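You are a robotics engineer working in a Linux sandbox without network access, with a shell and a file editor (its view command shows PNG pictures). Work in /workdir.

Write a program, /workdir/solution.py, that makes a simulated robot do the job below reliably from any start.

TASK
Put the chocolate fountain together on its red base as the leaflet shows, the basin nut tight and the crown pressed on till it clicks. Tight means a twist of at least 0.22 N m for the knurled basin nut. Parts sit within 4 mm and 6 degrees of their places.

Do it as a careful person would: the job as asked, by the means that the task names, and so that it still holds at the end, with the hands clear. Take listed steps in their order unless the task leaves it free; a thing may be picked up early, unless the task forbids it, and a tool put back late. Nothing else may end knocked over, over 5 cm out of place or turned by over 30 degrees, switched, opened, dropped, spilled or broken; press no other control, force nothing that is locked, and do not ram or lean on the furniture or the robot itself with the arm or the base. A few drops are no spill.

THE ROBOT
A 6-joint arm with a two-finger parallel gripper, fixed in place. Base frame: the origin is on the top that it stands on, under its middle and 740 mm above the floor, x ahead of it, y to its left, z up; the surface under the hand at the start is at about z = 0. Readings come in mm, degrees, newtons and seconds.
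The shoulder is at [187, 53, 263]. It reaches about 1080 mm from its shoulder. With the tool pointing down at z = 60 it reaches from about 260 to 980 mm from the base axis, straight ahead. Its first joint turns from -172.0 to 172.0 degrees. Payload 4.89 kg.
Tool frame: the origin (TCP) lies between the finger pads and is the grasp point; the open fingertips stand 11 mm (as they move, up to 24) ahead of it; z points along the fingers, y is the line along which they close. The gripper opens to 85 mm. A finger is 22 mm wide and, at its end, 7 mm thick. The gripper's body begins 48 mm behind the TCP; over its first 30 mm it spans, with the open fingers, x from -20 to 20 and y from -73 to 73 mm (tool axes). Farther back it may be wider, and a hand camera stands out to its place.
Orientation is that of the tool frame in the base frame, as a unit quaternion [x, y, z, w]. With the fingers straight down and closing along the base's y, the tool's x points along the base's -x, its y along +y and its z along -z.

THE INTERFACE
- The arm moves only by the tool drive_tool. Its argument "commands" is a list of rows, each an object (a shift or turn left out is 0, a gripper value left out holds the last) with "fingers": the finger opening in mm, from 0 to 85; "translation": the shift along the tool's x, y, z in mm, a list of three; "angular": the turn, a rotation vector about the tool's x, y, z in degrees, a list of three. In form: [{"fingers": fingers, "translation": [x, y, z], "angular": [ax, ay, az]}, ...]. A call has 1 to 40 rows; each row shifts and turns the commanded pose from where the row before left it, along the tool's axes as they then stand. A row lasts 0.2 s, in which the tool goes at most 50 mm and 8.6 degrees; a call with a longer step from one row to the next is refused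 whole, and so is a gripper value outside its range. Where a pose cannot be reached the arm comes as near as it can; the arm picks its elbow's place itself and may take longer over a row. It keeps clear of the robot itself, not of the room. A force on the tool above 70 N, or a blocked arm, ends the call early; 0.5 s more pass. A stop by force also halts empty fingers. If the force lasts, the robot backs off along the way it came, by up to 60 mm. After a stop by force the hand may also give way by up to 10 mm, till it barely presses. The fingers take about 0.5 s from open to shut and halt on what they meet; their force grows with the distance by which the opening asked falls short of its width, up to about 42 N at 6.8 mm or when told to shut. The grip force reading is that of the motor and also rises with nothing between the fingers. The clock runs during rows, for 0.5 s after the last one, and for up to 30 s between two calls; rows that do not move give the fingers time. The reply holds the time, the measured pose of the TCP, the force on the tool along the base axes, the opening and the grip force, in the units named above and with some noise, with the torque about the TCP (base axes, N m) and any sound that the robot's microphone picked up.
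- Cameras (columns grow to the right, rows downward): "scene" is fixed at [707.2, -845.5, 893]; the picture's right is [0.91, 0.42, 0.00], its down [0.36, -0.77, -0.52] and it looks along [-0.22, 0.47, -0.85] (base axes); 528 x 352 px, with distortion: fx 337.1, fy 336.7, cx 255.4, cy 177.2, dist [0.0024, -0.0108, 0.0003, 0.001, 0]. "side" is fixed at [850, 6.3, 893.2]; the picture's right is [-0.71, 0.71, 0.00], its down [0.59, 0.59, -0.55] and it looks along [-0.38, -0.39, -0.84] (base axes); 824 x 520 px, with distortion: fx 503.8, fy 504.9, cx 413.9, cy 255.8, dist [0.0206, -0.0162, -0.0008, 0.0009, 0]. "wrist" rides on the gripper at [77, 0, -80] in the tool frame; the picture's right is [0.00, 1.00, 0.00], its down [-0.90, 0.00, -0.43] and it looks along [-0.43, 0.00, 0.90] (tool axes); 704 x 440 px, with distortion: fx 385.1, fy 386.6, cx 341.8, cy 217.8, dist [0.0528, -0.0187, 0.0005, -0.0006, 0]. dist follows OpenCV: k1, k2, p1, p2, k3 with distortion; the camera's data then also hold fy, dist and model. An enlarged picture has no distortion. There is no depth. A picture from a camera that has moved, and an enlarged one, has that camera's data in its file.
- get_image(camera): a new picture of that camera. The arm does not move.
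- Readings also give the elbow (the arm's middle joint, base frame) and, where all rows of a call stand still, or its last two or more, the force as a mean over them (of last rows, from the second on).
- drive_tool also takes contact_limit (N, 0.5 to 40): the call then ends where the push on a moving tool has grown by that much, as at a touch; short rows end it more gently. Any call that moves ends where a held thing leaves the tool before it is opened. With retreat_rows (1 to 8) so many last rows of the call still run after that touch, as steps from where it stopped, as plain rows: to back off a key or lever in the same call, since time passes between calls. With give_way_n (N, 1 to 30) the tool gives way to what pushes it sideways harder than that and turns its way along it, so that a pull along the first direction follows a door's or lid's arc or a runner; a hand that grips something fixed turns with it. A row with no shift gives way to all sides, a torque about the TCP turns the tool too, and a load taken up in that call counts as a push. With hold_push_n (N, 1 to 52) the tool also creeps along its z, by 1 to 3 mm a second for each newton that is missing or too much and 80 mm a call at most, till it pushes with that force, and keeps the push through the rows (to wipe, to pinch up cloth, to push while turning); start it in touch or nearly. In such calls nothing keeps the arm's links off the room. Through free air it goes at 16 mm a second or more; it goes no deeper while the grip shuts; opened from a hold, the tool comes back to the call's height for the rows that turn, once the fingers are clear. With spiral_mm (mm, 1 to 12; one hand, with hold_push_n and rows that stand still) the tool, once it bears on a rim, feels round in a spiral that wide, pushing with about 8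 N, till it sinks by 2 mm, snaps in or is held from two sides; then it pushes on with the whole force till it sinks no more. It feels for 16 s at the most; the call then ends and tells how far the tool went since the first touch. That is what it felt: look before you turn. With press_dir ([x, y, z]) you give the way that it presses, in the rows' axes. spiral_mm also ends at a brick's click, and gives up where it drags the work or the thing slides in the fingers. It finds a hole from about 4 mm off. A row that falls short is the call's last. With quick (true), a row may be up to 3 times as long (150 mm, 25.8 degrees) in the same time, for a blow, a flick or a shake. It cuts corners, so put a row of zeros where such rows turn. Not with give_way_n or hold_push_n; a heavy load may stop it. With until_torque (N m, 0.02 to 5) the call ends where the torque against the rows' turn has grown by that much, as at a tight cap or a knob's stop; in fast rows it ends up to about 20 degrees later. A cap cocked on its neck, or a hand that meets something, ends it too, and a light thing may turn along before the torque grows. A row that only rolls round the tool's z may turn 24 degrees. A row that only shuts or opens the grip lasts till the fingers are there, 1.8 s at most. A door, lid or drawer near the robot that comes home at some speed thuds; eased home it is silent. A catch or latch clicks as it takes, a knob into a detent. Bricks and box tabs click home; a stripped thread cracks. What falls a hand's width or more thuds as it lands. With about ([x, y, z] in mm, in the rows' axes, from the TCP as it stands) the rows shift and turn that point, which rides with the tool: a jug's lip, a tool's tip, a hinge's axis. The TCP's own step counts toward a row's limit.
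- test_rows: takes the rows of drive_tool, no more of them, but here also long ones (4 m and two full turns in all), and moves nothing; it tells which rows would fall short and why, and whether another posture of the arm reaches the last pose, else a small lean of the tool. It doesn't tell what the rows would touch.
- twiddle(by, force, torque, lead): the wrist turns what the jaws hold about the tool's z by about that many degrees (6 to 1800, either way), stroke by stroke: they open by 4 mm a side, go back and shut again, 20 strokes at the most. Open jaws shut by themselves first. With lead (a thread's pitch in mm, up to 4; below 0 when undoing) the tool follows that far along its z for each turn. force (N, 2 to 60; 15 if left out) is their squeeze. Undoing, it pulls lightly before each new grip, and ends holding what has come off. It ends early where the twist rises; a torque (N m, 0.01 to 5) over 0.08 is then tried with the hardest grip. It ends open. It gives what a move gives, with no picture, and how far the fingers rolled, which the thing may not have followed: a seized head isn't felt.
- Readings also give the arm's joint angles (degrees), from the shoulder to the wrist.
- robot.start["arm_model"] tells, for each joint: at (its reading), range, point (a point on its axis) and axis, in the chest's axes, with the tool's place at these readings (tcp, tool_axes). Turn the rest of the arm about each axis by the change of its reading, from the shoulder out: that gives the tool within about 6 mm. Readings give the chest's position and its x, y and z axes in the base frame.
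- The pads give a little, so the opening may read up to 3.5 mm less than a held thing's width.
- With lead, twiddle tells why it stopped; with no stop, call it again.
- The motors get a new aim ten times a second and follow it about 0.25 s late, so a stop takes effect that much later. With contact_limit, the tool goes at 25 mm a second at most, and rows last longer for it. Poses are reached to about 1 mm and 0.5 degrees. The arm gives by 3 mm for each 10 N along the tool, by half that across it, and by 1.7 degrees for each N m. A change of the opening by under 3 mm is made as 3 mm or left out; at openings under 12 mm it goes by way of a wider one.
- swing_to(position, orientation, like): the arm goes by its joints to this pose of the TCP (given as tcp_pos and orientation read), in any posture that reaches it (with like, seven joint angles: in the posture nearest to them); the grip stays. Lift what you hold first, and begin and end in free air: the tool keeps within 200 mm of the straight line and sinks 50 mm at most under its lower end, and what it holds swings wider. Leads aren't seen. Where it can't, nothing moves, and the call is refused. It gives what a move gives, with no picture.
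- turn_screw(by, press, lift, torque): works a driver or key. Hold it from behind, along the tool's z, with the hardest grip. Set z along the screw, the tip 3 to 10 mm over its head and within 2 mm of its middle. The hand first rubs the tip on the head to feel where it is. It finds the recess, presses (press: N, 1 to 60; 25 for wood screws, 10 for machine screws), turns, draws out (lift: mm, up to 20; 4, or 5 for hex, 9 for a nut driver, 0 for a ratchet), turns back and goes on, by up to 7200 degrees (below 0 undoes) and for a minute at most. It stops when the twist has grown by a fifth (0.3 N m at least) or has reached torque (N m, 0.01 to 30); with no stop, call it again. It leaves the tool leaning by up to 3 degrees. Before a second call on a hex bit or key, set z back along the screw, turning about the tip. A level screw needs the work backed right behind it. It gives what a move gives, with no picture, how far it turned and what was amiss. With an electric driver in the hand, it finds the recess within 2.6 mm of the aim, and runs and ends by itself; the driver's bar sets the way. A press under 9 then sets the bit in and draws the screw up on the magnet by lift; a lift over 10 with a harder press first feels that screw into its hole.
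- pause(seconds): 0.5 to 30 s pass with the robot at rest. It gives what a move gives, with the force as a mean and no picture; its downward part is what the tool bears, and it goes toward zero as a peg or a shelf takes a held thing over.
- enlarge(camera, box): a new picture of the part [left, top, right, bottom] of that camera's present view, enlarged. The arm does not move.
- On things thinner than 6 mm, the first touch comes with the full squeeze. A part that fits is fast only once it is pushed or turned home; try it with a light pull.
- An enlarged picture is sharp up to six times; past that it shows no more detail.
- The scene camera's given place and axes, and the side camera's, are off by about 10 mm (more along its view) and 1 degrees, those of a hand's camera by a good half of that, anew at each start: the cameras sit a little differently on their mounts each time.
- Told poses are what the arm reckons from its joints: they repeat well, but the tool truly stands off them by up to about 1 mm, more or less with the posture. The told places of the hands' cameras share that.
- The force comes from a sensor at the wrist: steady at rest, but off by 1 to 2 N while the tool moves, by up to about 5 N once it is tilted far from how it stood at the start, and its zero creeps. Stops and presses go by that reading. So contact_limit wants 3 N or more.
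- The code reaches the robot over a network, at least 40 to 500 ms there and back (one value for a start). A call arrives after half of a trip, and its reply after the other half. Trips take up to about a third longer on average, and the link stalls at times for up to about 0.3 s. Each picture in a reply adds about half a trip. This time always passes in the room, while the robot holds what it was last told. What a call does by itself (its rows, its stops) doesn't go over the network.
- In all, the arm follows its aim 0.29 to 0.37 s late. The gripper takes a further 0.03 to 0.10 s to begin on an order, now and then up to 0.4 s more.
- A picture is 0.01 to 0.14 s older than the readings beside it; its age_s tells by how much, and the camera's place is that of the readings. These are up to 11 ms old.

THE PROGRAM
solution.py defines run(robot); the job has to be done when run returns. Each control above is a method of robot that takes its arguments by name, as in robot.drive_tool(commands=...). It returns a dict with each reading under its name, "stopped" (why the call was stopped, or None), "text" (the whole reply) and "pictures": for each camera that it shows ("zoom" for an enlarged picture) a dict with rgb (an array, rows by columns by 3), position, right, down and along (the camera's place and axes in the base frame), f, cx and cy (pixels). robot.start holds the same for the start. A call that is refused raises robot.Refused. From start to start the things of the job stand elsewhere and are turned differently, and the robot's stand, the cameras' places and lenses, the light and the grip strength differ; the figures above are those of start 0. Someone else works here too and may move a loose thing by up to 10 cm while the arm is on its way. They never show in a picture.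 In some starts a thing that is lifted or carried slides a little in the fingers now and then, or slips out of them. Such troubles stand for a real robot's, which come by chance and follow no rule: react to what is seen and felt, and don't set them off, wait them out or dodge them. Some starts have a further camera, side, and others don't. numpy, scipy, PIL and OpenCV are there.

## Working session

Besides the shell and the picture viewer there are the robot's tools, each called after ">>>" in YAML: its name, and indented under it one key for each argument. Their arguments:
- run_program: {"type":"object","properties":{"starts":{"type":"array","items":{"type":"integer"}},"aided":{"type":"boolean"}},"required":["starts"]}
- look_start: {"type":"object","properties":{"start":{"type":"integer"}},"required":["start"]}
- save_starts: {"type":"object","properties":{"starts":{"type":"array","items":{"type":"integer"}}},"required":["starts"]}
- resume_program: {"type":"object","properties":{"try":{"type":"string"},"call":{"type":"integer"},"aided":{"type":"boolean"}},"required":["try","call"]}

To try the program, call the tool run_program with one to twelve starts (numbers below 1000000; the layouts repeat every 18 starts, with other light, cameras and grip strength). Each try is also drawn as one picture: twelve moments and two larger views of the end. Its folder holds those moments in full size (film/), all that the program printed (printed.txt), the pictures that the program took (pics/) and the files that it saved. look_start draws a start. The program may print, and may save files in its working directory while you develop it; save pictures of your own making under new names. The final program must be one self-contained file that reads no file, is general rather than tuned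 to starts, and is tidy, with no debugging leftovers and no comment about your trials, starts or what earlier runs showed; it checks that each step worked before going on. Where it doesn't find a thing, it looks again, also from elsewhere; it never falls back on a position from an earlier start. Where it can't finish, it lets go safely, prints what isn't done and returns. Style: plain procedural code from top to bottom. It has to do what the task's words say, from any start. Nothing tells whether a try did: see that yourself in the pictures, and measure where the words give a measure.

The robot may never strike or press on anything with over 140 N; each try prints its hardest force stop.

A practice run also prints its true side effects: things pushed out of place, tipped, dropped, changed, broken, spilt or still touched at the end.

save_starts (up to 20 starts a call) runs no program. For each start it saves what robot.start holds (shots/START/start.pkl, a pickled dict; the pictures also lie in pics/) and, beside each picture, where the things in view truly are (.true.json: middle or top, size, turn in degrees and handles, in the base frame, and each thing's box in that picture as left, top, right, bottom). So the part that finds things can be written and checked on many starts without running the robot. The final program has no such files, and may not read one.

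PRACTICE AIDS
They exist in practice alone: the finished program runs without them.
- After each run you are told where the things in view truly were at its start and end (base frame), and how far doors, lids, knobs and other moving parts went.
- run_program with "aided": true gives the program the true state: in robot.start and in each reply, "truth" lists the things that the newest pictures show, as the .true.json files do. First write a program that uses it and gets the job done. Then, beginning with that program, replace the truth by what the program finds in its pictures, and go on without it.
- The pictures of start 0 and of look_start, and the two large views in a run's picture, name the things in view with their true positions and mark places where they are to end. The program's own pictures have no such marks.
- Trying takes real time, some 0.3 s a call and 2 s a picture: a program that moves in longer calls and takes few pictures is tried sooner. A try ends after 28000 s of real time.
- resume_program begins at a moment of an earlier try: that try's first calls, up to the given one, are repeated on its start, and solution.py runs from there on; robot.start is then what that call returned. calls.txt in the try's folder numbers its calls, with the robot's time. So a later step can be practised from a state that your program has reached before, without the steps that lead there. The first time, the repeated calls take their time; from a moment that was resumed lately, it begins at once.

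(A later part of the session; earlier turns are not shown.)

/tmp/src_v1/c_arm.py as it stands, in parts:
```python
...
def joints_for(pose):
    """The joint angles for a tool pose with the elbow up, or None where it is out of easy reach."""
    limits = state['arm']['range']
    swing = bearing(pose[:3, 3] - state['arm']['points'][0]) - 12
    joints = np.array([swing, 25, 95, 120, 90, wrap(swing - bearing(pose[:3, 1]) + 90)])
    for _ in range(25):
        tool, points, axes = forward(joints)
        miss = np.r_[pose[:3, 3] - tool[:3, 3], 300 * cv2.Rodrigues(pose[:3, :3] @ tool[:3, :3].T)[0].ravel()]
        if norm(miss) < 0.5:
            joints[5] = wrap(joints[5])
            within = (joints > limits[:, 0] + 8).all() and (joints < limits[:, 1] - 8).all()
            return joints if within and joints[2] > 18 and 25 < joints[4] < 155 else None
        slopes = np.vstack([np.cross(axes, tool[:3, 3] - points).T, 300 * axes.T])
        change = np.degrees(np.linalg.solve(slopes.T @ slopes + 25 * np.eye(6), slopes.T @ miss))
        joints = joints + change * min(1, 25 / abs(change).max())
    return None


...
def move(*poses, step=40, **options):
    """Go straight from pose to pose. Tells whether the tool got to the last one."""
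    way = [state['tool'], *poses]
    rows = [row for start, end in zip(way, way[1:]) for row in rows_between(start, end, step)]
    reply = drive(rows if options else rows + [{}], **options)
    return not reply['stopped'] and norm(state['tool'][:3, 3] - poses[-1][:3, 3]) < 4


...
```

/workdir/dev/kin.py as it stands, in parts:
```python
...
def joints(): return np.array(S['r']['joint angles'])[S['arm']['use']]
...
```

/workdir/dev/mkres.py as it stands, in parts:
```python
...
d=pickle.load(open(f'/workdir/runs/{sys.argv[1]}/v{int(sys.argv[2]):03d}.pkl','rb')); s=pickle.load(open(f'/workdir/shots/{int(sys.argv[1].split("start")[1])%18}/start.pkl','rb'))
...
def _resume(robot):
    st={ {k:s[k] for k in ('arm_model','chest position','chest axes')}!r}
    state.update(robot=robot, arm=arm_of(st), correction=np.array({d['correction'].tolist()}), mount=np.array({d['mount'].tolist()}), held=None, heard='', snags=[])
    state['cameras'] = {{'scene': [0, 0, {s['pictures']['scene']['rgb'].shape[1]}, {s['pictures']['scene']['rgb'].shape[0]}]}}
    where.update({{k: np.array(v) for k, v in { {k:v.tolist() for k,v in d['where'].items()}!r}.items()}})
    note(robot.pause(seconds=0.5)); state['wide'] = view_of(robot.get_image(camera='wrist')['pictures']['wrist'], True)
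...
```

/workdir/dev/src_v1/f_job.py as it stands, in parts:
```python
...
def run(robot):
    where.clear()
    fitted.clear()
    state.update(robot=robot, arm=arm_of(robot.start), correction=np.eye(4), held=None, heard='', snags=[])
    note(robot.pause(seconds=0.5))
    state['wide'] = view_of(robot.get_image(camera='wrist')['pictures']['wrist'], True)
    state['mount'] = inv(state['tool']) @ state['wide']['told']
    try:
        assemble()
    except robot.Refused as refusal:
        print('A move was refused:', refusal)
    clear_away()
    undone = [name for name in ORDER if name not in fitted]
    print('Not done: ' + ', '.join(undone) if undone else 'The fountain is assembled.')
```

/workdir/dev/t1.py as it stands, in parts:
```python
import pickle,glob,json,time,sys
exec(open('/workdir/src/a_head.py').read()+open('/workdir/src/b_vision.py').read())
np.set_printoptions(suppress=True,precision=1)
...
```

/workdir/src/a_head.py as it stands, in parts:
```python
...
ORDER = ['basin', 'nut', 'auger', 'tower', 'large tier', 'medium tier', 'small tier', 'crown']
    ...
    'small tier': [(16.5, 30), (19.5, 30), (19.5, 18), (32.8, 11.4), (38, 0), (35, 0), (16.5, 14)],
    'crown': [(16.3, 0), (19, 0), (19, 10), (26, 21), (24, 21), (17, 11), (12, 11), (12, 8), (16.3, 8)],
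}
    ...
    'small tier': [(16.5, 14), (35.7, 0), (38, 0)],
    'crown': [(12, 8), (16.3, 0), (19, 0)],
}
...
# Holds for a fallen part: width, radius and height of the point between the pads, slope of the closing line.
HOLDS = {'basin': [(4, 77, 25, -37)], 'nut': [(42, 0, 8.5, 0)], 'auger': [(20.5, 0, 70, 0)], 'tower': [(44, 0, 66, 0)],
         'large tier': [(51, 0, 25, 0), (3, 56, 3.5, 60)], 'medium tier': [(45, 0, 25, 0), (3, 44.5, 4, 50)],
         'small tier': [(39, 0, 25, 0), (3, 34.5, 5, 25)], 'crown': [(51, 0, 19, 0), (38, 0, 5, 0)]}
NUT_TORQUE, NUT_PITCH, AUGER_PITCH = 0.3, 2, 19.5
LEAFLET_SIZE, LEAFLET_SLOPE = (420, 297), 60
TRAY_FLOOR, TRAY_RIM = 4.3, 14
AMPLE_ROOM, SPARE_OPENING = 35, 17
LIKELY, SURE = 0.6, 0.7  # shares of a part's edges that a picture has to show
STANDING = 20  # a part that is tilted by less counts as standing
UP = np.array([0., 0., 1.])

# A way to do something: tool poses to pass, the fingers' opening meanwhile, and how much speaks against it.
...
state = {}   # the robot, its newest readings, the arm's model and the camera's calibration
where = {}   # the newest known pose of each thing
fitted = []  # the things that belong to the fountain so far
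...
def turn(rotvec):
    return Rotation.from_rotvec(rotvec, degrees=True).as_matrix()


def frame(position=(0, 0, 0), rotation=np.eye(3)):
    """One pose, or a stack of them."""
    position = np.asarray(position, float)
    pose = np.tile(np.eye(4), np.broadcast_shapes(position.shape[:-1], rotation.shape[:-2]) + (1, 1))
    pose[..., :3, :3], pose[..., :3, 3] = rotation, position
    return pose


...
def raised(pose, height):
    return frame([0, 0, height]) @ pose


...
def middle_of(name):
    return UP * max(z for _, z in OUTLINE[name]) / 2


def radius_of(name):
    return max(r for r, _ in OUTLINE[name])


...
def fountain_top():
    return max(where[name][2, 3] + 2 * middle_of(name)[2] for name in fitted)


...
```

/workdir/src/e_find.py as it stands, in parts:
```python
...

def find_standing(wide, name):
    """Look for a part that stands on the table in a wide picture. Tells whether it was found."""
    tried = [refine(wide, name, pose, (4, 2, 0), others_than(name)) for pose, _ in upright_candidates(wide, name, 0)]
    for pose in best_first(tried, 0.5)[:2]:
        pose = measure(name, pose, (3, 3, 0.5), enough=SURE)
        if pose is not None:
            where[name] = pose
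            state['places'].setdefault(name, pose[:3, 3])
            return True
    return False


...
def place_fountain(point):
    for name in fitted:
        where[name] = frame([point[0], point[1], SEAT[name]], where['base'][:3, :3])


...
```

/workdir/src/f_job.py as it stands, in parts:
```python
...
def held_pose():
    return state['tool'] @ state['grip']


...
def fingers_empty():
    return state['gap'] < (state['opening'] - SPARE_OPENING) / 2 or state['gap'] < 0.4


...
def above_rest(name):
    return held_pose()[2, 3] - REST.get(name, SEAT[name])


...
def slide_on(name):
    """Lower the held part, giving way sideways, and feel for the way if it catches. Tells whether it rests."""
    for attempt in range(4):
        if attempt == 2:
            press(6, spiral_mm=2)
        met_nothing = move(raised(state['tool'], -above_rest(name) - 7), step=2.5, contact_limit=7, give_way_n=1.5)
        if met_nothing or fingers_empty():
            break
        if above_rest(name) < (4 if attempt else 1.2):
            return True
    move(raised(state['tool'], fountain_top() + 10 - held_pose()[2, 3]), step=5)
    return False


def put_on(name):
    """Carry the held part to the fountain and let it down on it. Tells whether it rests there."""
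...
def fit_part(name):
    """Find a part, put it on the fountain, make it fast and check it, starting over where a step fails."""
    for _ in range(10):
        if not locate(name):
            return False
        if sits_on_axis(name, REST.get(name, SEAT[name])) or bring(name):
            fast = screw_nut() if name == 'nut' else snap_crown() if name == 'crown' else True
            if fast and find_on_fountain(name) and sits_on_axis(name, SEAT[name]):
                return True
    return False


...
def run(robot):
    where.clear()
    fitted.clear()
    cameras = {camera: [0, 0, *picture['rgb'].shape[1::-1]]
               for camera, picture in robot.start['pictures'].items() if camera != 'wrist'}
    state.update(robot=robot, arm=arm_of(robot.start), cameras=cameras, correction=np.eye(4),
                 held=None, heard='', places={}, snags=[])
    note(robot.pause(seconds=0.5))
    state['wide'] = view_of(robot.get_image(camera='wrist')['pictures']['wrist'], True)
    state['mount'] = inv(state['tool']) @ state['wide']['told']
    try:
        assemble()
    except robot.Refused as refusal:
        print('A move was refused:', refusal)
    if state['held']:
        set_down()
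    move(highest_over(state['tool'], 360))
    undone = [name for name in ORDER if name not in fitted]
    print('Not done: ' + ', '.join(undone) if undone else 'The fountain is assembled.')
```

```bash
cd /workdir && python3 - <<'EOF'
p='/workdir/src/a_head.py'; s=open(p).read()
s=s.replace("'crown': [(16.3, 0), (19, 0), (19, 10), (26, 21), (24, 21), (17, 11), (12, 11), (12, 8), (16.3, 8)],","'crown': [(16.5, 0), (19.7, 0), (19.7, 11), (26, 21), (24, 21), (17, 11), (12, 11), (12, 8), (16.5, 8)],")
s=s.replace("'crown': [(12, 8), (16.3, 0), (19, 0)],","'crown': [(11.9, 8), (16.5, 0), (19.7, 0)],")
a=s.index("HOLDS = {"); b=s.index("NUT_TORQUE,")
s=s[:a]+'''HOLDS = {
    'basin': [(4, 77, 25, -37)],
    'nut': [(42, 0, 8.5, 0), (42, 0, 4, 0)],
    'auger': [(20.5, 0, 70, 0)],
    'tower': [(44, 0, 66, 0)],
    'large tier': [(51, 0, 25, 0), (3, 56, 3.5, 60)],
    'medium tier': [(45, 0, 25, 0), (3, 44.5, 4, 50)],
    'small tier': [(39, 0, 25, 0), (3, 34.5, 5, 25)],
    'crown': [(51, 0, 19, 0), (40, 0, 4, 0)],
}
'''+s[b:]
s=s.replace('''def radius_of(name):''','''def end_for_end(name, pose):
    return pose @ frame(2 * middle_of(name), turn([180, 0, 0]))


def radius_of(name):''')
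open(p,'w').write(s)
p='/workdir/src/c_arm.py'; s=open(p).read()
s=s.replace("25 < joints[4] < 155","40 < joints[4] < 140")
open(p,'w').write(s)
p='/workdir/src/e_find.py'; s=open(p).read()
s=s.replace('''def find_standing(wide, name):''','''def found_at(name, pose):
    """Note where a part is. The nut looks alike from both ends, so it is taken to have turned the least."""
    if name == 'nut' and name in where and pose[:3, 2] @ where[name][:3, 2] < 0:
        pose = end_for_end(name, pose)
    where[name] = pose


def find_standing(wide, name):''')
s=s.replace('''            where[name] = pose
            state['places']''','''            found_at(name, pose)
            state['places']''').replace('''                where[name] = pose
                return True''','''                found_at(name, pose)
                return True''')
open(p,'w').write(s)
p='/workdir/src/f_job.py'; s=open(p).read()
s=s.replace('''        if met_nothing or fingers_empty():
            break
        if above_rest(name) < (4 if attempt else 1.2):
            return True
    move(raised(state['tool'], fountain_top() + 10 - held_pose()[2, 3]), step=5)
    return False
''','''        if met_nothing or fingers_empty():
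            break
        if above_rest(name) < (4 if attempt else 1.2):
            return True
    move(raised(state['tool'], fountain_top() + 10 - held_pose()[2, 3]), step=5)
    if met_nothing and name == 'nut':
        state['grip'] = end_for_end(name, state['grip'])  # only an upside-down nut slides past its thread
    return False
''')
s=s.replace("for _ in range(10):\n        if not locate","for _ in range(12):\n        if not locate")
open(p,'w').write(s)
p='/workdir/dev/mkres.py'; s=open(p).read()
s=s.replace("heard='', snags=[])","heard='', snags=[], places={ {k:v.tolist() for k,v in d['places'].items()}!r})\n    state['places'] = {{k: np.array(v) for k, v in state['places'].items()}}; fitted[:] = {d['fitted']!r}")
s=s.replace("""get_image(camera='wrist')['pictures']['wrist'], True)\n""","""get_image(camera='wrist')['pictures']['wrist'], True)\ndef run(robot):\n    _resume(robot); state['opening'] = 60\n    for name in ORDER[len(fitted) - 1:][:{int(sys.argv[3]) if len(sys.argv)>3 else 9}]:\n        if not fit_part(name): print('failed', name); break\n        fitted.append(name); place_fountain(where['base'][:3, 3]); state['snags'].clear()\n    print(fitted)\n""")
open(p,'w').write(s)
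EOF
grep -n "12[0-9]\.[0-9] s\|^ *[5-7][0-9] " runs/022_start24/calls.txt | head -5; head -3 runs/022_start24/calls.txt; grep -n "v35\|v36" runs/022_start24/log.txt | head -3 | cut -c1-80
```

```text
50:50 80.4 s drive_tool
51:51 81.4 s drive_tool
52:52 81.6 s enlarge
53:53 86.2 s drive_tool
54:54 87.9 s drive_tool
1 1.1 s pause
2 1.3 s get_image
3 2.6 s drive_tool
73: 129.0   v36 basin q 0.88 [ 462.5 -416.4   60. ] ax [-0.  0.] yaw 0 d [-0.1  
```

```bash
cd /workdir; ls; ls dev runs | head -80; cat dev/build.sh; wc -l src/*.py
```

```text
dev
pics
runs
shots
solution.py
src
start0
dev:
build.sh
cal0.pkl
cal1.pkl
cal2.pkl
core.py
e1.py
e2.py
e3.py
e4.py
e5.py
e6.py
e7.py
g1.py
g2.py
g3.py
g4.py
g5.py
geo.py
hooks.py
kin.py
lib.py
lib0.py
mkres.py
mont.py
mot.py
ov.py
p2i.py
reg.py
res0.py
sab.py
src_v1
summ.py
t1.py
t10.py
t11.py
t2.py
t3.py
t4.py
t5.py
t6.py
t7.py
t8.py
t9.py
x1.py
x2.py

runs:
002_start0
003_start0
004_start0
005_start0
006_start0
007_start0
008_start0
009_start0
010_start0
011_start0
012_start0
013_start0
014_start0
015_start19
015_start20
015_start21
015_start22
015_start23
015_start32
016_start22
017_start24
017_start25
017_start26
017_start27
017_start28
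017_start29
017_start30
017_start31
017_start33
017_start34
017_start35
017_start36
#!/bin/bash
# build.sh [final | extra files...]
cd /workdir
if [ "$1" = final ]; then cat src/[a-z]_*.py > solution.py; else cat src/[a-z]_*.py dev/hooks.py "$@" > solution.py; fi
python3 -c "import ast;ast.parse(open('solution.py').read())" && wc -l solution.py
  240 src/a_head.py
  332 src/b_vision.py
   84 src/c_arm.py
  117 src/d_room.py
  228 src/e_find.py
  315 src/f_job.py
 1316 total
```

```bash
cd /workdir; cat src/a_head.py src/b_vision.py
```

```text
"""Assemble the chocolate fountain: basin, nut, auger, tower, three tiers, crown.

Every part is a body of revolution. Its round edges are matched in wrist pictures to find it
on the table, in the fingers and on the fountain. Lengths are in mm, angles in degrees, and
poses are 4 x 4 matrices. A part's frame has its origin in the middle of its foot, z up.
"""
from collections import namedtuple
from itertools import product

import cv2
import numpy as np
from numpy.linalg import inv, norm
from scipy.optimize import least_squares
from scipy.spatial.transform import Rotation

ORDER = ['basin', 'nut', 'auger', 'tower', 'large tier', 'medium tier', 'small tier', 'crown']
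TIERS = ORDER[4:7]

# Half sections as (radius, height).
OUTLINE = {
    'base': [(0, 0), (68, 0), (65, 48), (58, 60), (14, 60), (14, 81.3), (4, 81.3), (4, 95), (0, 95)],
    'basin': [(14.5, 0), (60, 0), (85, 32), (85, 35.3), (82, 34), (58, 4.3), (14.5, 4.3)],
    'nut': [(14.5, 0), (21, 0), (21, 16), (20.3, 17), (14.5, 17)],
    'auger': [(0, 0), (9.5, 0), (9.5, 16), (4.5, 16), (4.5, 110), (0, 110)],
    'tower': [(22, 0), (25.5, 0), (25.5, 42.4), (22, 46), (22, 75.3), (19, 78.3), (19, 105.3), (16, 108.3),
              (16, 134), (15, 135), (11.4, 135), (11.4, 40), (22, 20)],
    'large tier': [(22.5, 30), (25.5, 30), (25.5, 18), (62, 2), (62, 0), (59, 0), (22.5, 14)],
    'medium tier': [(19.5, 30), (22.5, 30), (22.5, 18), (50, 2), (50, 0), (47, 0), (19.5, 14)],
    'small tier': [(16.5, 30), (19.5, 30), (19.5, 18), (32.8, 11.4), (38, 0), (35, 0), (16.5, 14)],
    'crown': [(16.5, 0), (19.7, 0), (19.7, 11), (26, 21), (24, 21), (17, 11), (12, 11), (12, 8), (16.5, 8)],
}
# The round edges that show well in a picture, as (radius, height).
RINGS = {
    'base': [(58, 60), (14, 81.3)],
    'basin': [(14.5, 4.3), (58, 4.3), (85, 35.3)],
    'nut': [(14.5, 17), (20.3, 17)],
    'auger': [(4.4, 110), (9.5, 16), (9.5, 0.3)],
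    'tower': [(11.4, 135), (15, 135), (25.5, 42.4), (22, 75.3), (19, 105.3)],
    'large tier': [(22.5, 30), (25.5, 30), (61.9, 2)],
    'medium tier': [(19.5, 30), (22.5, 30), (49.9, 2)],
    'small tier': [(16.5, 30), (19.5, 30), (32.8, 11.4)],
    'crown': [(11.95, 11), (17, 11), (23.95, 21), (26, 21)],
}
# Further edges that show from the side or from below.
LOWER_RINGS = {
    'base': [],
    'basin': [(14.5, 0), (60, 0)],
    'nut': [(14.5, 0), (20.7, 0)],
    'auger': [],
    'tower': [(22, 0), (25.5, 0), (22, 46), (19, 78.3), (16, 108.3)],
    'large tier': [(22.5, 14), (59.8, 0), (62, 0)],
    'medium tier': [(19.5, 14), (47.8, 0), (50, 0)],
    'small tier': [(16.5, 14), (35.7, 0), (38, 0)],
    'crown': [(11.9, 8), (16.5, 0), (19.7, 0)],
}
# Height of each part's foot over the foot of the base, once it is home.
SEAT = {'base': 0, 'basin': 60, 'nut': 64.3, 'auger': 82, 'tower': 64.4,
        'large tier': 95, 'medium tier': 127.3, 'small tier': 157.3, 'crown': 191.3}
# Where the nut and the crown rest before they are made fast.
REST = {'nut': 77.5, 'crown': 192.3}
# Width between the pads, height of the fingers' lowest corner over the part's foot, and leans of the tool.
GRIP = {'basin': (4, 35, (37, -37)), 'nut': (42, 4, (0,)), 'auger': (20.5, 74, (0,)), 'tower': (31.7, 109.5, (0,)),
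        'large tier': (51, 17.6, (35,)), 'medium tier': (45, 17.6, (35,)), 'small tier': (39, 17.6, (35,)),
        'crown': (50.4, 7, (0, 25))}
# Holds for a fallen part: width, radius and height of the point between the pads, slope of the closing line.
HOLDS = {
    'basin': [(4, 77, 25, -37)],
    'nut': [(42, 0, 8.5, 0), (42, 0, 4, 0)],
    'auger': [(20.5, 0, 70, 0)],
    'tower': [(44, 0, 66, 0)],
    'large tier': [(51, 0, 25, 0), (3, 56, 3.5, 60)],
    'medium tier': [(45, 0, 25, 0), (3, 44.5, 4, 50)],
    'small tier': [(39, 0, 25, 0), (3, 34.5, 5, 25)],
    'crown': [(51, 0, 19, 0), (40, 0, 4, 0)],
}
NUT_TORQUE, NUT_PITCH, AUGER_PITCH = 0.3, 2, 19.5
LEAFLET_SIZE, LEAFLET_SLOPE = (420, 297), 60
TRAY_FLOOR, TRAY_RIM = 4.3, 14
AMPLE_ROOM, SPARE_OPENING = 35, 17
LIKELY, SURE = 0.6, 0.7  # shares of a part's edges that a picture has to show
STANDING = 20  # a part that is tilted by less counts as standing
UP = np.array([0., 0., 1.])

# A way to do something: tool poses to pass, the fingers' opening meanwhile, and how much speaks against it.
Option = namedtuple('Option', 'poses gap handicap')

state = {}   # the robot, its newest readings, the arm's model and the camera's calibration
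where = {}   # the newest known pose of each thing
fitted = []  # the things that belong to the fountain so far


# ---------------------------------------------------------------- geometry

def unit(v):
    return v / norm(v, axis=-1, keepdims=True)


def wrap(angle, period=360):
    return (angle + period / 2) % period - period / 2


def turn(rotvec):
    return Rotation.from_rotvec(rotvec, degrees=True).as_matrix()


def frame(position=(0, 0, 0), rotation=np.eye(3)):
    """One pose, or a stack of them."""
    position = np.asarray(position, float)
    pose = np.tile(np.eye(4), np.broadcast_shapes(position.shape[:-1], rotation.shape[:-2]) + (1, 1))
    pose[..., :3, :3], pose[..., :3, 3] = rotation, position
    return pose


def apply(pose, points):
    return np.asarray(points) @ pose[:3, :3].T + pose[:3, 3]


def raised(pose, height):
    return frame([0, 0, height]) @ pose


def angle_between(a, b):
    return np.degrees(np.arccos(np.clip(a @ b, -1, 1)))


def tilt(pose):
    return angle_between(pose[:3, 2], UP)


def bearing(v):
    return np.degrees(np.arctan2(v[1], v[0]))


def heading(angle):
    return turn([0, 0, angle])[:, 0]


def apart(a, b):
    return norm(a[:2, 3] - b[:2, 3])


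def nudged(pose, change, pivot=0):
    """The pose shifted by change[:3] and turned by change[3:], in its own axes and about a point on its axis."""
    rotation = turn(change[..., 3:])
    return pose @ frame(change[..., :3] + pivot * (UP - rotation[..., 2]), rotation)


def ring(radius, height, count):
    a = np.linspace(0, 2 * np.pi, count, endpoint=False)
    return np.c_[radius * np.cos(a), radius * np.sin(a), height + 0 * a], np.c_[-np.sin(a), np.cos(a), 0 * a]


def line(start, end, count):
    start, end = np.array(start, float), np.array(end, float)
    return np.linspace(start, end, count + 2)[1:-1], np.tile(unit(end - start), (count, 1))


def flight(count):
    """The outer edge of the auger's screw."""
    a, rise = np.linspace(0, 9 * np.pi, count), AUGER_PITCH / (2 * np.pi)
    return (np.c_[10.5 * np.cos(a), 10.5 * np.sin(a), 19.55 + rise * a],
            unit(np.c_[-10.5 * np.sin(a), 10.5 * np.cos(a), rise + 0 * a]))


def stacked(curves):
    return np.vstack([c[0] for c in curves]), np.vstack([c[1] for c in curves])


def sides_of(name):
    """The straight pieces of a part's half section, as pairs of corners."""
    corners = np.array(OUTLINE[name], float)
    return zip(corners, np.roll(corners, -1, 0))


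def edges_of(name, count=72, eye=1000 * UP):
    """Points on the edges that a part may show to an eye, and the edges' directions there."""
    from_aside = unit(eye - middle_of(name))[2] < 0.45
    curves = [ring(r, z, count if r > 10 else count // 3) for r, z in RINGS[name] + LOWER_RINGS[name] * int(from_aside)]
    if name == 'auger':
        curves += [flight(3 * count), line((-5, 0, 107.3), (-10.5, 0, 107.3), count // (12 if from_aside else 3))]
    for (r0, z0), (r1, z1) in sides_of(name) if from_aside else ():
        cosine = (r0 + (r1 - r0) * (eye[2] - z0) / max(z1 - z0, 1e-3)) / max(norm(eye[:2]), 1e-3)
        if z1 > z0 + 5 and r0 > 0 and abs(cosine) < 1:
            for side in (-1, 1):
                outward = heading(bearing(eye) + side * np.degrees(np.arccos(cosine)))
                curves.append(line(r0 * outward + z0 * UP, r1 * outward + z1 * UP, int((z1 - z0) * count / 100) + 1))
    return stacked(curves)


def middle_of(name):
    return UP * max(z for _, z in OUTLINE[name]) / 2


def end_for_end(name, pose):
    return pose @ frame(2 * middle_of(name), turn([180, 0, 0]))


def radius_of(name):
    return max(r for r, _ in OUTLINE[name])


def reach_down(name, upness):
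    """How far a part reaches under its middle when the vertical part of its axis is this."""
    r, z = (np.array(OUTLINE[name]) - middle_of(name)[1:]).T
    upness = np.clip(upness, -1, 1)[..., None]
    return (r * np.sqrt(1 - upness ** 2) - z * upness).max(-1)


def hull_of(name, pose, spacing=16):
    """Points all over a part's surface."""
    section = np.vstack([np.linspace(a, b, int(norm(b - a) / spacing) + 1, endpoint=False) for a, b in sides_of(name)])
    curves = [ring(r, z, 4 + int(6 * r / spacing)) for r, z in section] + [flight(30)] * (name == 'auger')
    return apply(pose, stacked(curves)[0])


def lowest(name, pose):
    return apply(pose, middle_of(name))[2] - reach_down(name, pose[2, 2])


def fountain_top():
    return max(where[name][2, 3] + 2 * middle_of(name)[2] for name in fitted)


def inside(name, pose, points, grow):
    """Which points lie in a part's material, grown by so many quarter millimetres."""
    masks = state.setdefault('masks', {})
    if (name, grow) not in masks:
        mask = np.zeros((600, 400), np.uint8)
        cv2.fillPoly(mask, [np.round((np.array(OUTLINE[name]) + [0, 5]) * 4).astype(np.int32)], 1)
        kernel = np.ones((2 * abs(grow) + 1,) * 2, np.uint8)
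        masks[name, grow] = (cv2.dilate if grow > 0 else cv2.erode)(mask, kernel) > 0
    x, y, z = np.moveaxis(apply(inv(pose), points), -1, 0)
    r = np.hypot(x, y)
    within = masks[name, grow][np.clip(z * 4 + 20.5, 0, 599).astype(int), np.clip(r * 4 + 0.5, 0, 399).astype(int)]
    if name == 'auger':
        under_screw = (19.55 + np.arctan2(y, x) / (2 * np.pi) * AUGER_PITCH - z) % AUGER_PITCH
        within |= (r < 10.5 + grow / 4) & (under_screw < 1.8) & (z > 17) & (z + under_screw < 107.3)
    return within


# ---------------------------------------------------------------- pictures

def view_of(picture, on_wrist):
    rgb = picture['rgb']
    axes = Rotation.from_matrix(np.c_[picture['right'], picture['down'], picture['along']]).as_matrix()
    return {'told': frame(picture['position'], axes), 'on_wrist': on_wrist, 'gap': state['gap'], 'rgb': rgb,
            'image': cv2.GaussianBlur(np.sqrt(rgb.astype(np.float32)), (0, 0), 1.0), 'f': picture['f'],
            'centre': np.array([picture['cx'], picture['cy']]), 'size': np.array(rgb.shape[1::-1])}


def camera_of(view):
    return view['told'] @ state['correction'] if view['on_wrist'] else view['told']


def project(view, points):
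    seen = apply(inv(camera_of(view)), points)
    return view['centre'] + view['f'] * seen[..., :2] / np.maximum(seen[..., 2:], 1)


def unproject(view, pixels, height):
    camera = camera_of(view)
    rays = np.c_[(pixels - view['centre']) / view['f'], np.ones(len(pixels))] @ camera[:3, :3].T
    return camera[:3, 3] + rays * (height - camera[2, 3]) / np.minimum(rays[:, 2:], -0.05)


def pixels_per_mm(view, name, pose):
    return view['f'] / norm(apply(pose, [0, 0, RINGS[name][0][1]]) - camera_of(view)[:3, 3])


def hidden_by(name, pose, points, eye, grow):
    steps = np.minimum(np.r_[np.arange(1.5, 40, 0.75), np.arange(40, 260, 2.0)], norm(eye - points, axis=1)[:, None])
    return inside(name, pose, points[:, None] + unit(eye - points)[:, None] * steps[..., None], grow).any(1)


def in_sight(view, name, pose, points, others):
    """Which of a part's points are in the picture, unhidden by itself, other parts or the fingers."""
    world, eye = apply(pose, points), camera_of(view)[:3, 3]
    hidden = hidden_by(name, pose, world, eye, -1)
    for other, other_pose in others:
        hidden |= hidden_by(other, other_pose, world, eye, 3)
    if view['on_wrist']:
        to_tool = state['mount'] @ inv(view['told'])
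        rays = apply(to_tool, eye + unit(world - eye)[:, None] * np.minimum(
            np.arange(60, 140, 2.0), norm(eye - world, axis=1)[:, None])[..., None])
        x, y, z = abs(rays[..., 0]), abs(rays[..., 1]) - view['gap'] / 2, rays[..., 2]
        finger = (x < 12.5) & (y < 9) & (z < finger_reach(view['gap']) + 1)
        hidden |= ((y > -0.7) & (finger | (x < 15) & (y < 18) & (z < 3) | (x < 21) & (y < 45) & (z < -15))).any(1)
    pixels = project(view, world)
    return ~hidden & (pixels > 3).all(1) & (pixels < view['size'] - 4).all(1)


def shown_edges(view, name, pose, others, count):
    points, directions = edges_of(name, count, apply(inv(pose), camera_of(view)[:3, 3]))
    seen = in_sight(view, name, pose, points, others)
    return points[seen], directions[seen]


def finger_reach(gap):
    """How far the fingertips stand ahead of the TCP."""
    return np.sqrt(57 ** 2 - (gap / 2 - 5.3) ** 2) - 32.2


def edge_field(view, shrink, blur):
    """Edge directions as doubled-angle vectors, whose length saturates with the contrast."""
    fields = view.setdefault('fields', {})
    if (shrink, blur) not in fields:
        image = np.sqrt(view['rgb'].astype(np.float32))
        image = cv2.resize(image, None, fx=1 / shrink, fy=1 / shrink, interpolation=cv2.INTER_AREA)
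        gx, gy = cv2.Scharr(image, -1, 1, 0) / 16, cv2.Scharr(image, -1, 0, 1) / 16
        field = np.dstack([(gx * gx - gy * gy).sum(2), 2 * (gx * gy).sum(2)])
        field /= (gx * gx + gy * gy).sum(2, keepdims=True) + 0.6
        fields[shrink, blur] = cv2.GaussianBlur(field, (0, 0), blur)
    return fields[shrink, blur]


def drawn(view, points, directions, poses):
    """The edges as the picture would show them, batch by batch of poses: columns, rows and directions."""
    points, directions = points.T.astype(np.float32), directions.T.astype(np.float32)
    (cx, cy), f = view['centre'].tolist(), float(view['f'])
    for first in range(0, len(poses), 2000):
        seen = (inv(camera_of(view)) @ poses[first:first + 2000]).astype(np.float32)
        p, d = seen[:, :3, :3] @ points + seen[:, :3, 3:], seen[:, :3, :3] @ directions
        x, y = p[:, 0] / np.maximum(p[:, 2], 1), p[:, 1] / np.maximum(p[:, 2], 1)
        yield cx + f * x, cy + f * y, d[:, 0] - x * d[:, 2], d[:, 1] - y * d[:, 2]


def match(view, points, directions, poses, shrink=1, blur=1.0):
    """For each pose, how well the picture's edges run along the given ones (up to 1)."""
    if len(points) < 12:
        return np.zeros(len(poses))
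    field, scores = edge_field(view, shrink, blur), []
    for u, v, du, dv in drawn(view, points, directions, poses):
        found = cv2.remap(field, (u + 0.5) / shrink - 0.5, (v + 0.5) / shrink - 0.5, cv2.INTER_LINEAR)
        along = found[..., 0] * (dv * dv - du * du) - 2 * found[..., 1] * du * dv
        scores.append((along / (du * du + dv * dv + 1e-6)).mean(1))
    return np.concatenate(scores)


def edge_distances(view):
    """For twelve directions, each pixel's distance from the nearest edge that runs that way."""
    if 'distances' not in view:
        gx, gy = cv2.Scharr(view['image'], -1, 1, 0) * 12, cv2.Scharr(view['image'], -1, 0, 1) * 12
        edges = cv2.Canny(gx.astype(np.int16), gy.astype(np.int16), 25, 50, L2gradient=True)
        tool, corners = view['told'] @ inv(state['mount']), np.array(list(product((-1, 1), repeat=3)))
        clutter = [apply(tool, (box[:3] + corners * (box[3:] + 2)) * [1, side, 1])
                   for box in hand_boxes(view['gap'])[:2] for side in (-1, 1)]
        for points in clutter + [leaflet_points()]:
            cv2.fillConvexPoly(edges, cv2.convexHull(project(view, points).astype(np.int32)), 0)
        angle = np.degrees(np.arctan2(2 * (gx * gy).sum(2), (gx * gx - gy * gy).sum(2))) / 2 + 90
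        blanks = [(edges == 0) | (abs(wrap(angle - way, 180)) > 17) for way in range(0, 180, 15)]
        distances = [cv2.distanceTransform(blank.astype(np.uint8), cv2.DIST_L2, 3) for blank in blanks]
        view['distances'] = np.pad(np.minimum(distances, 99), ((0, 0), (1, 1), (1, 1)), constant_values=99)
    return view['distances']


def nearness(view, points, directions, poses, tolerance):
    """For each pose, the share of the given edges that have a like edge within so many pixels."""
    distances, scores = edge_distances(view), []
    for u, v, du, dv in drawn(view, points, directions, poses):
        way = (np.arctan2(dv, du) * (12 / np.pi) + 12.5).astype(int) % 12
        at = np.ravel_multi_index((way, (v + 1.5).astype(int), (u + 1.5).astype(int)), distances.shape, mode='clip')
        scores.append(np.exp(-0.5 / tolerance ** 2 * distances.ravel()[at] ** 2).mean(1))
    return np.concatenate(scores)


def nearest_edges(view, pose, points, directions, reach):
    """Look across each model edge for a picture edge: found or not, its pixel, and the normal."""
    pixels = project(view, apply(pose, points))
    along = unit(project(view, apply(pose, points + 0.1 * directions)) - pixels)
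    normals = np.c_[along[:, 1], -along[:, 0]]
    offsets = np.arange(-reach - 1, reach + 1.01, 0.5)
    grid = pixels[:, None] + offsets[None, :, None] * normals[:, None]
    profile = np.mean([cv2.remap(view['image'], (grid + k * along[:, None]).astype(np.float32), None,
                                 cv2.INTER_LINEAR, borderMode=cv2.BORDER_REPLICATE) for k in (-1.5, 0, 1.5)], 0)
    slope = norm(profile[:, 2:] - profile[:, :-2], axis=-1)
    before, here, after, offsets = slope[:, :-2], slope[:, 1:-1], slope[:, 2:], offsets[2:-2]
    peaks = (here >= after) & (here > before) & (here > 0.15)
    best = np.argmax(peaks * here / (here + 0.6) * np.exp(-0.5 * (offsets / reach) ** 2), 1)
    between = 0.25 * (before - after) / np.minimum(before - 2 * here + after, -1e-6)
    offset = offsets[best] + between[np.arange(len(best)), best]
    return peaks.any(1), pixels + offset[:, None] * normals, normals


def fit(view, name, pose, spread, points, directions):
    """Pull a nearly right pose onto the picture's edges. Gives it with the share of edges found."""
    if len(points) < 12:
        return pose, 0.0
    pivot, change = points[:, 2].mean(), np.zeros(6)
    stiffness = 1 / np.maximum(spread, 1e-3) ** 2
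    for reach_mm in (1.0, 0.6, 0.35):
        reach = max(2.5, reach_mm * pixels_per_mm(view, name, pose))
        found, pixels, normals = nearest_edges(view, nudged(pose, change, pivot), points, directions, reach)
        if found.sum() < 12:
            return pose, 0.0

        def misses(c):
            now = project(view, apply(nudged(pose, c, pivot), points[found]))
            return ((now - pixels[found]) * normals[found]).sum(1) * 3 / reach

        for _ in range(4):
            miss = misses(change)
            slopes = np.stack([(misses(change + d) - miss) / 0.01 for d in 0.01 * np.eye(6)], 1)
            weight = 1 / (1 + miss ** 2) ** 2
            change = change - np.linalg.solve(slopes.T @ (weight[:, None] * slopes) + np.diag(stiffness),
                                              slopes.T @ (weight * miss) + stiffness * change)
    return nudged(pose, change, pivot), (abs(misses(change)) < 1.2).sum() / max(len(points), 60)


def refine(view, name, pose, slack, others=(), guesses=None):
    """The best pose near a guess, and its quality. The slack is given across the axis, along it and in tilt."""
    spread = np.array([slack[0], slack[0], slack[1], slack[2], slack[2], 30 * (name == 'auger')], float)
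    edges, rng = shown_edges(view, name, pose, others, 36), np.random.default_rng(1)
    if len(edges[0]) < 12:
        return pose, 0.0

    def best_fit(starts):
        results = [fit(view, name, start, spread, *shown_edges(view, name, start, others, 72)) for start in starts]
        return max(results, key=lambda result: result[1])

    poses, shrink = pose[None] if guesses is None else guesses, max(1, round(pixels_per_mm(view, name, pose) / 2))
    for scale, blur in ((1, 2.0), (0.35, 1.5), (0.12, 1.0), (0.05, 1.0)):
        picked, changes = poses[rng.integers(len(poses), size=3000)], rng.uniform(-scale, scale, (3000, 6)) * spread
        poses = np.concatenate([poses, nudged(picked, changes, edges[0][:, 2].mean())])
        poses = poses[np.argsort(-match(view, *edges, poses, shrink, blur))[:25]]
    best, quality = best_fit([pose, poses[0], poses[12]])
    if name == 'auger':
        # Screwed along its axis the auger looks alike but for its ends.
        spins = np.arange(-380, 381, 10)[:, None] * UP
        poses = best @ frame(spins * AUGER_PITCH / 360, turn(spins))
        scores = [match(view, *shown_edges(view, name, start, others, 36), start[None], shrink) for start in poses]
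        return best_fit([best, *poses[np.argsort(-np.ravel(scores))[:4]]])
    return best, quality


def best_apart(poses, scores, count, distance):
    """The best poses that lie at least a distance apart."""
    chosen, scores = [], scores.copy()
    while len(chosen) < count and len(scores) and scores.max() > 0:
        best = scores.argmax()
        chosen.append((poses[best], scores[best]))
        scores[norm(poses[:, :2, 3] - poses[best, :2, 3], axis=1) < distance] = 0
    return chosen


def pixel_grid(view, step):
    return np.mgrid[2:view['size'][0] - 2:step, 2:view['size'][1] - 2:step].reshape(2, -1).T.astype(float)


def upright_candidates(view, name, height):
    """Where in a wide picture a part may be standing at about a height, the likeliest first."""
    top = RINGS[name][0][1]
    poses = frame(unproject(view, pixel_grid(view, 2), height + top + 3) - [0, 0, top])
    points, directions = stacked([ring(r, z, 16) for r, z in RINGS[name]])
    poses = poses[np.argsort(-match(view, points, directions, poses, 1, 1.2))[:1500]]
    spins = range(0, 360, 60) if name == 'auger' else [0]
    poses = np.concatenate([poses @ frame(rotation=turn([0, 0, spin])) for spin in spins])
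    return best_apart(poses, match(view, *edges_of(name, 36), poses), 4, 12)


def spread_edges(name, eye, count):
    """So many edge points, spread evenly over what an eye sees of a part."""
    points, directions = edges_of(name, 72, eye)
    sight = unit(eye - middle_of(name))
    seen = ~hidden_by(name, np.eye(4), points, eye, -1) & (norm(np.cross(directions, sight), axis=1) > 0.4)
    flat, chosen, gaps = np.cross(points[seen], sight), [0], np.inf
    while len(chosen) < count:
        gaps = np.minimum(gaps, norm(flat - flat[chosen[-1]], axis=1))
        chosen.append(gaps.argmax())
    return points[seen][chosen], directions[seen][chosen]


def unsteadiness(name, poses):
    """A handicap for attitudes in which a part could lie only if something props it up."""
    slant = np.arccos(np.clip(poses[:, 2, 2], -1, 1))
    heights = reach_down(name, np.cos(slant + np.radians([[0], [-30], [-15], [15], [30]])))
    return np.minimum(0.01 * (heights[0] - heights.min(0)), 0.12)


def fallen_candidates(view, name):
    """Where in a wide picture a part may lie any way up, on the table or on the fountain, the likeliest first."""
    middle, eye, rng = middle_of(name), camera_of(view)[:3, 3], np.random.default_rng(1)
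    size = norm(np.array(OUTLINE[name]) - middle[1:], axis=1).max()
    tolerance = max(2, round(size * view['f'] / eye[2] / 14))
    pixels = pixel_grid(view, int(1.5 * tolerance))
    spots = [unproject(view, pixels, TRAY_FLOOR)]
    for floor in np.arange(SEAT['nut'], fountain_top(), 25):
        level = unproject(view, pixels, floor)
        spots.append(level[norm(level[:, :2] - where['base'][:2, 3], axis=1) < 95])
    spots = np.vstack(spots)
    spots = spots[unit(spots - eye)[:, 2] < -0.6]
    rays = unit(spots - eye)
    across = unit(np.cross(rays, [1, 0, 0]))
    sights, found, scores = np.stack([across, np.cross(-rays, across), -rays], -1), [], []
    for slant, spin in product(range(0, 181, 15), range(0, 360, 90) if name == 'auger' else [0]):
        slanted, poses = turn([0, -slant, 0]) @ turn([0, 0, spin]), []
        edges = spread_edges(name, middle + eye[2] * slanted[2], 32)
        for roll in np.linspace(0, 360, 1 + int(44 * np.sin(np.radians(slant))), endpoint=False):
            axes = sights @ (turn([0, 0, roll]) @ slanted)
            middles = spots + rays * (reach_down(name, axes[:, 2, 2]) / rays[:, 2])[:, None]
            tried = frame(middles - axes @ middle, axes)
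            poses.extend(tried[np.argsort(-nearness(view, *edges, tried, tolerance))[:10]])
        poses = np.array(poses)
        poses = poses[np.argsort(unsteadiness(name, poses) - nearness(view, *edges, poses, tolerance))[:24]]
        edges = spread_edges(name, middle + eye[2] * slanted[2], 90)
        for scale, pixels_off in ((1, tolerance / 2), (0.5, 1.2), (0.25, 1.2)):
            changes = rng.uniform(-scale, scale, (400, 6)) * np.r_[[size / 12] * 3, 7, 7, 45 * (name == 'auger')]
            tried = nudged(poses[:, None], changes, middle[2])
            score = nearness(view, *edges, tried.reshape(-1, 4, 4), pixels_off).reshape(len(poses), -1)
            poses = tried[np.arange(len(poses)), score.argmax(1)]
        found.extend(poses)
        scores.extend(score.max(1) - unsteadiness(name, poses))
    return best_apart(np.array(found), np.array(scores), 6, 20)


def base_candidates(view):
    """Red discs of the base's size, the likeliest first."""
    r, g, b = cv2.GaussianBlur(view['rgb'], (0, 0), 1).astype(np.float32).transpose(2, 0, 1)
    red = ((r > 1.9 * g) & (r > 1.9 * b) & (r > 35)).astype(np.float32)
    pixels = pixel_grid(view, 2)
    centres = unproject(view, pixels[red[pixels[:, 1].astype(int), pixels[:, 0].astype(int)] > 0], 45)
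    centres = centres[(norm(centres[:, :2], axis=1) < 1150) & (centres[:, 2] < 46)][:30000] * [1, 1, 0]
    if not len(centres):
        return []

    def redness(radius):
        pixels = project(view, centres[:, None] + ring(radius, 45, 20)[0])
        return cv2.remap(red, pixels.astype(np.float32), None, cv2.INTER_LINEAR).mean(1)

    return best_apart(frame(centres), (redness(38) + redness(58)) / 2 - redness(105) - 0.3, 3, 120)


def tray_places(view):
    """The middles of the blue patches that have about a tray's size."""
    r, g, b = cv2.GaussianBlur(view['rgb'], (0, 0), 1).astype(np.float32).transpose(2, 0, 1)
    count, labels = cv2.connectedComponents(((b > 1.15 * r) & (b > 25)).astype(np.uint8))
    places = []
    for label in np.flatnonzero(np.bincount(labels.ravel(), minlength=count)[1:] > 150) + 1:
        patch = unproject(view, np.argwhere(labels == label)[:, ::-1], TRAY_FLOOR)
        middle, size, _ = cv2.minAreaRect(patch[:, :2].astype(np.float32))
        if 150 < max(size) < 420 and norm(np.array(middle) - where['base'][:2, 3]) < 650:
            places.append(np.r_[middle, 0])
    return places


def on_leaflet(points):
    """From the sheet's own axes to those of its stand."""
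    return points @ turn([LEAFLET_SLOPE, 0, 0]).T


def leaflet_points():
    half, height = LEAFLET_SIZE[0] / 2, LEAFLET_SIZE[1]
    return apply(where['leaflet'], on_leaflet(np.mgrid[-half:half:22j, 0:height:16j, 0:1].reshape(3, -1).T))


def leaflet_in(view):
    """The pose of the leaflet's stand (origin amid the sheet's lower edge, y to its back), and a score."""
    half, height = LEAFLET_SIZE[0] / 2, LEAFLET_SIZE[1]
    curves = [line((-half, y, 0), (half, y, 0), 14) for y in (0, 94, 182, height)]
    curves += [line((x, 0, 0), (x, height, 0), 14) for x in (-half, half)]
    curves += [line((x, 94, 0), (x, 270, 0), 6) for x in (-100, 0, 100)]
    edges = [on_leaflet(part) for part in stacked(curves)]
    angle, x, y = np.mgrid[0:360:4, -200:201:14, 90:420:8].reshape(3, -1)
    poses = frame(where['base'][:3, 3], turn(angle[:, None] * UP)) @ frame(np.c_[x, y, 6 + 0 * x])
    facing = (unit(camera_of(view)[:3, 3] - poses[:, :3, 3]) * (poses[:, :3, :3] @ on_leaflet(UP))).sum(1)
    poses, rng = poses[facing > 0.4], np.random.default_rng(1)
    for scale, blur in ((1, 2.0), (0.5, 1.5), (0.2, 1.0)):
        poses = poses[np.argsort(-match(view, *edges, poses, 1, blur))[:100]]
        poses = nudged(np.repeat(poses, 50, 0), rng.uniform(-scale, scale, (5000, 6)) * [10, 10, 4, 1, 1, 3])
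    scores = match(view, *edges, poses)
    return poses[scores.argmax()], scores.max()
```

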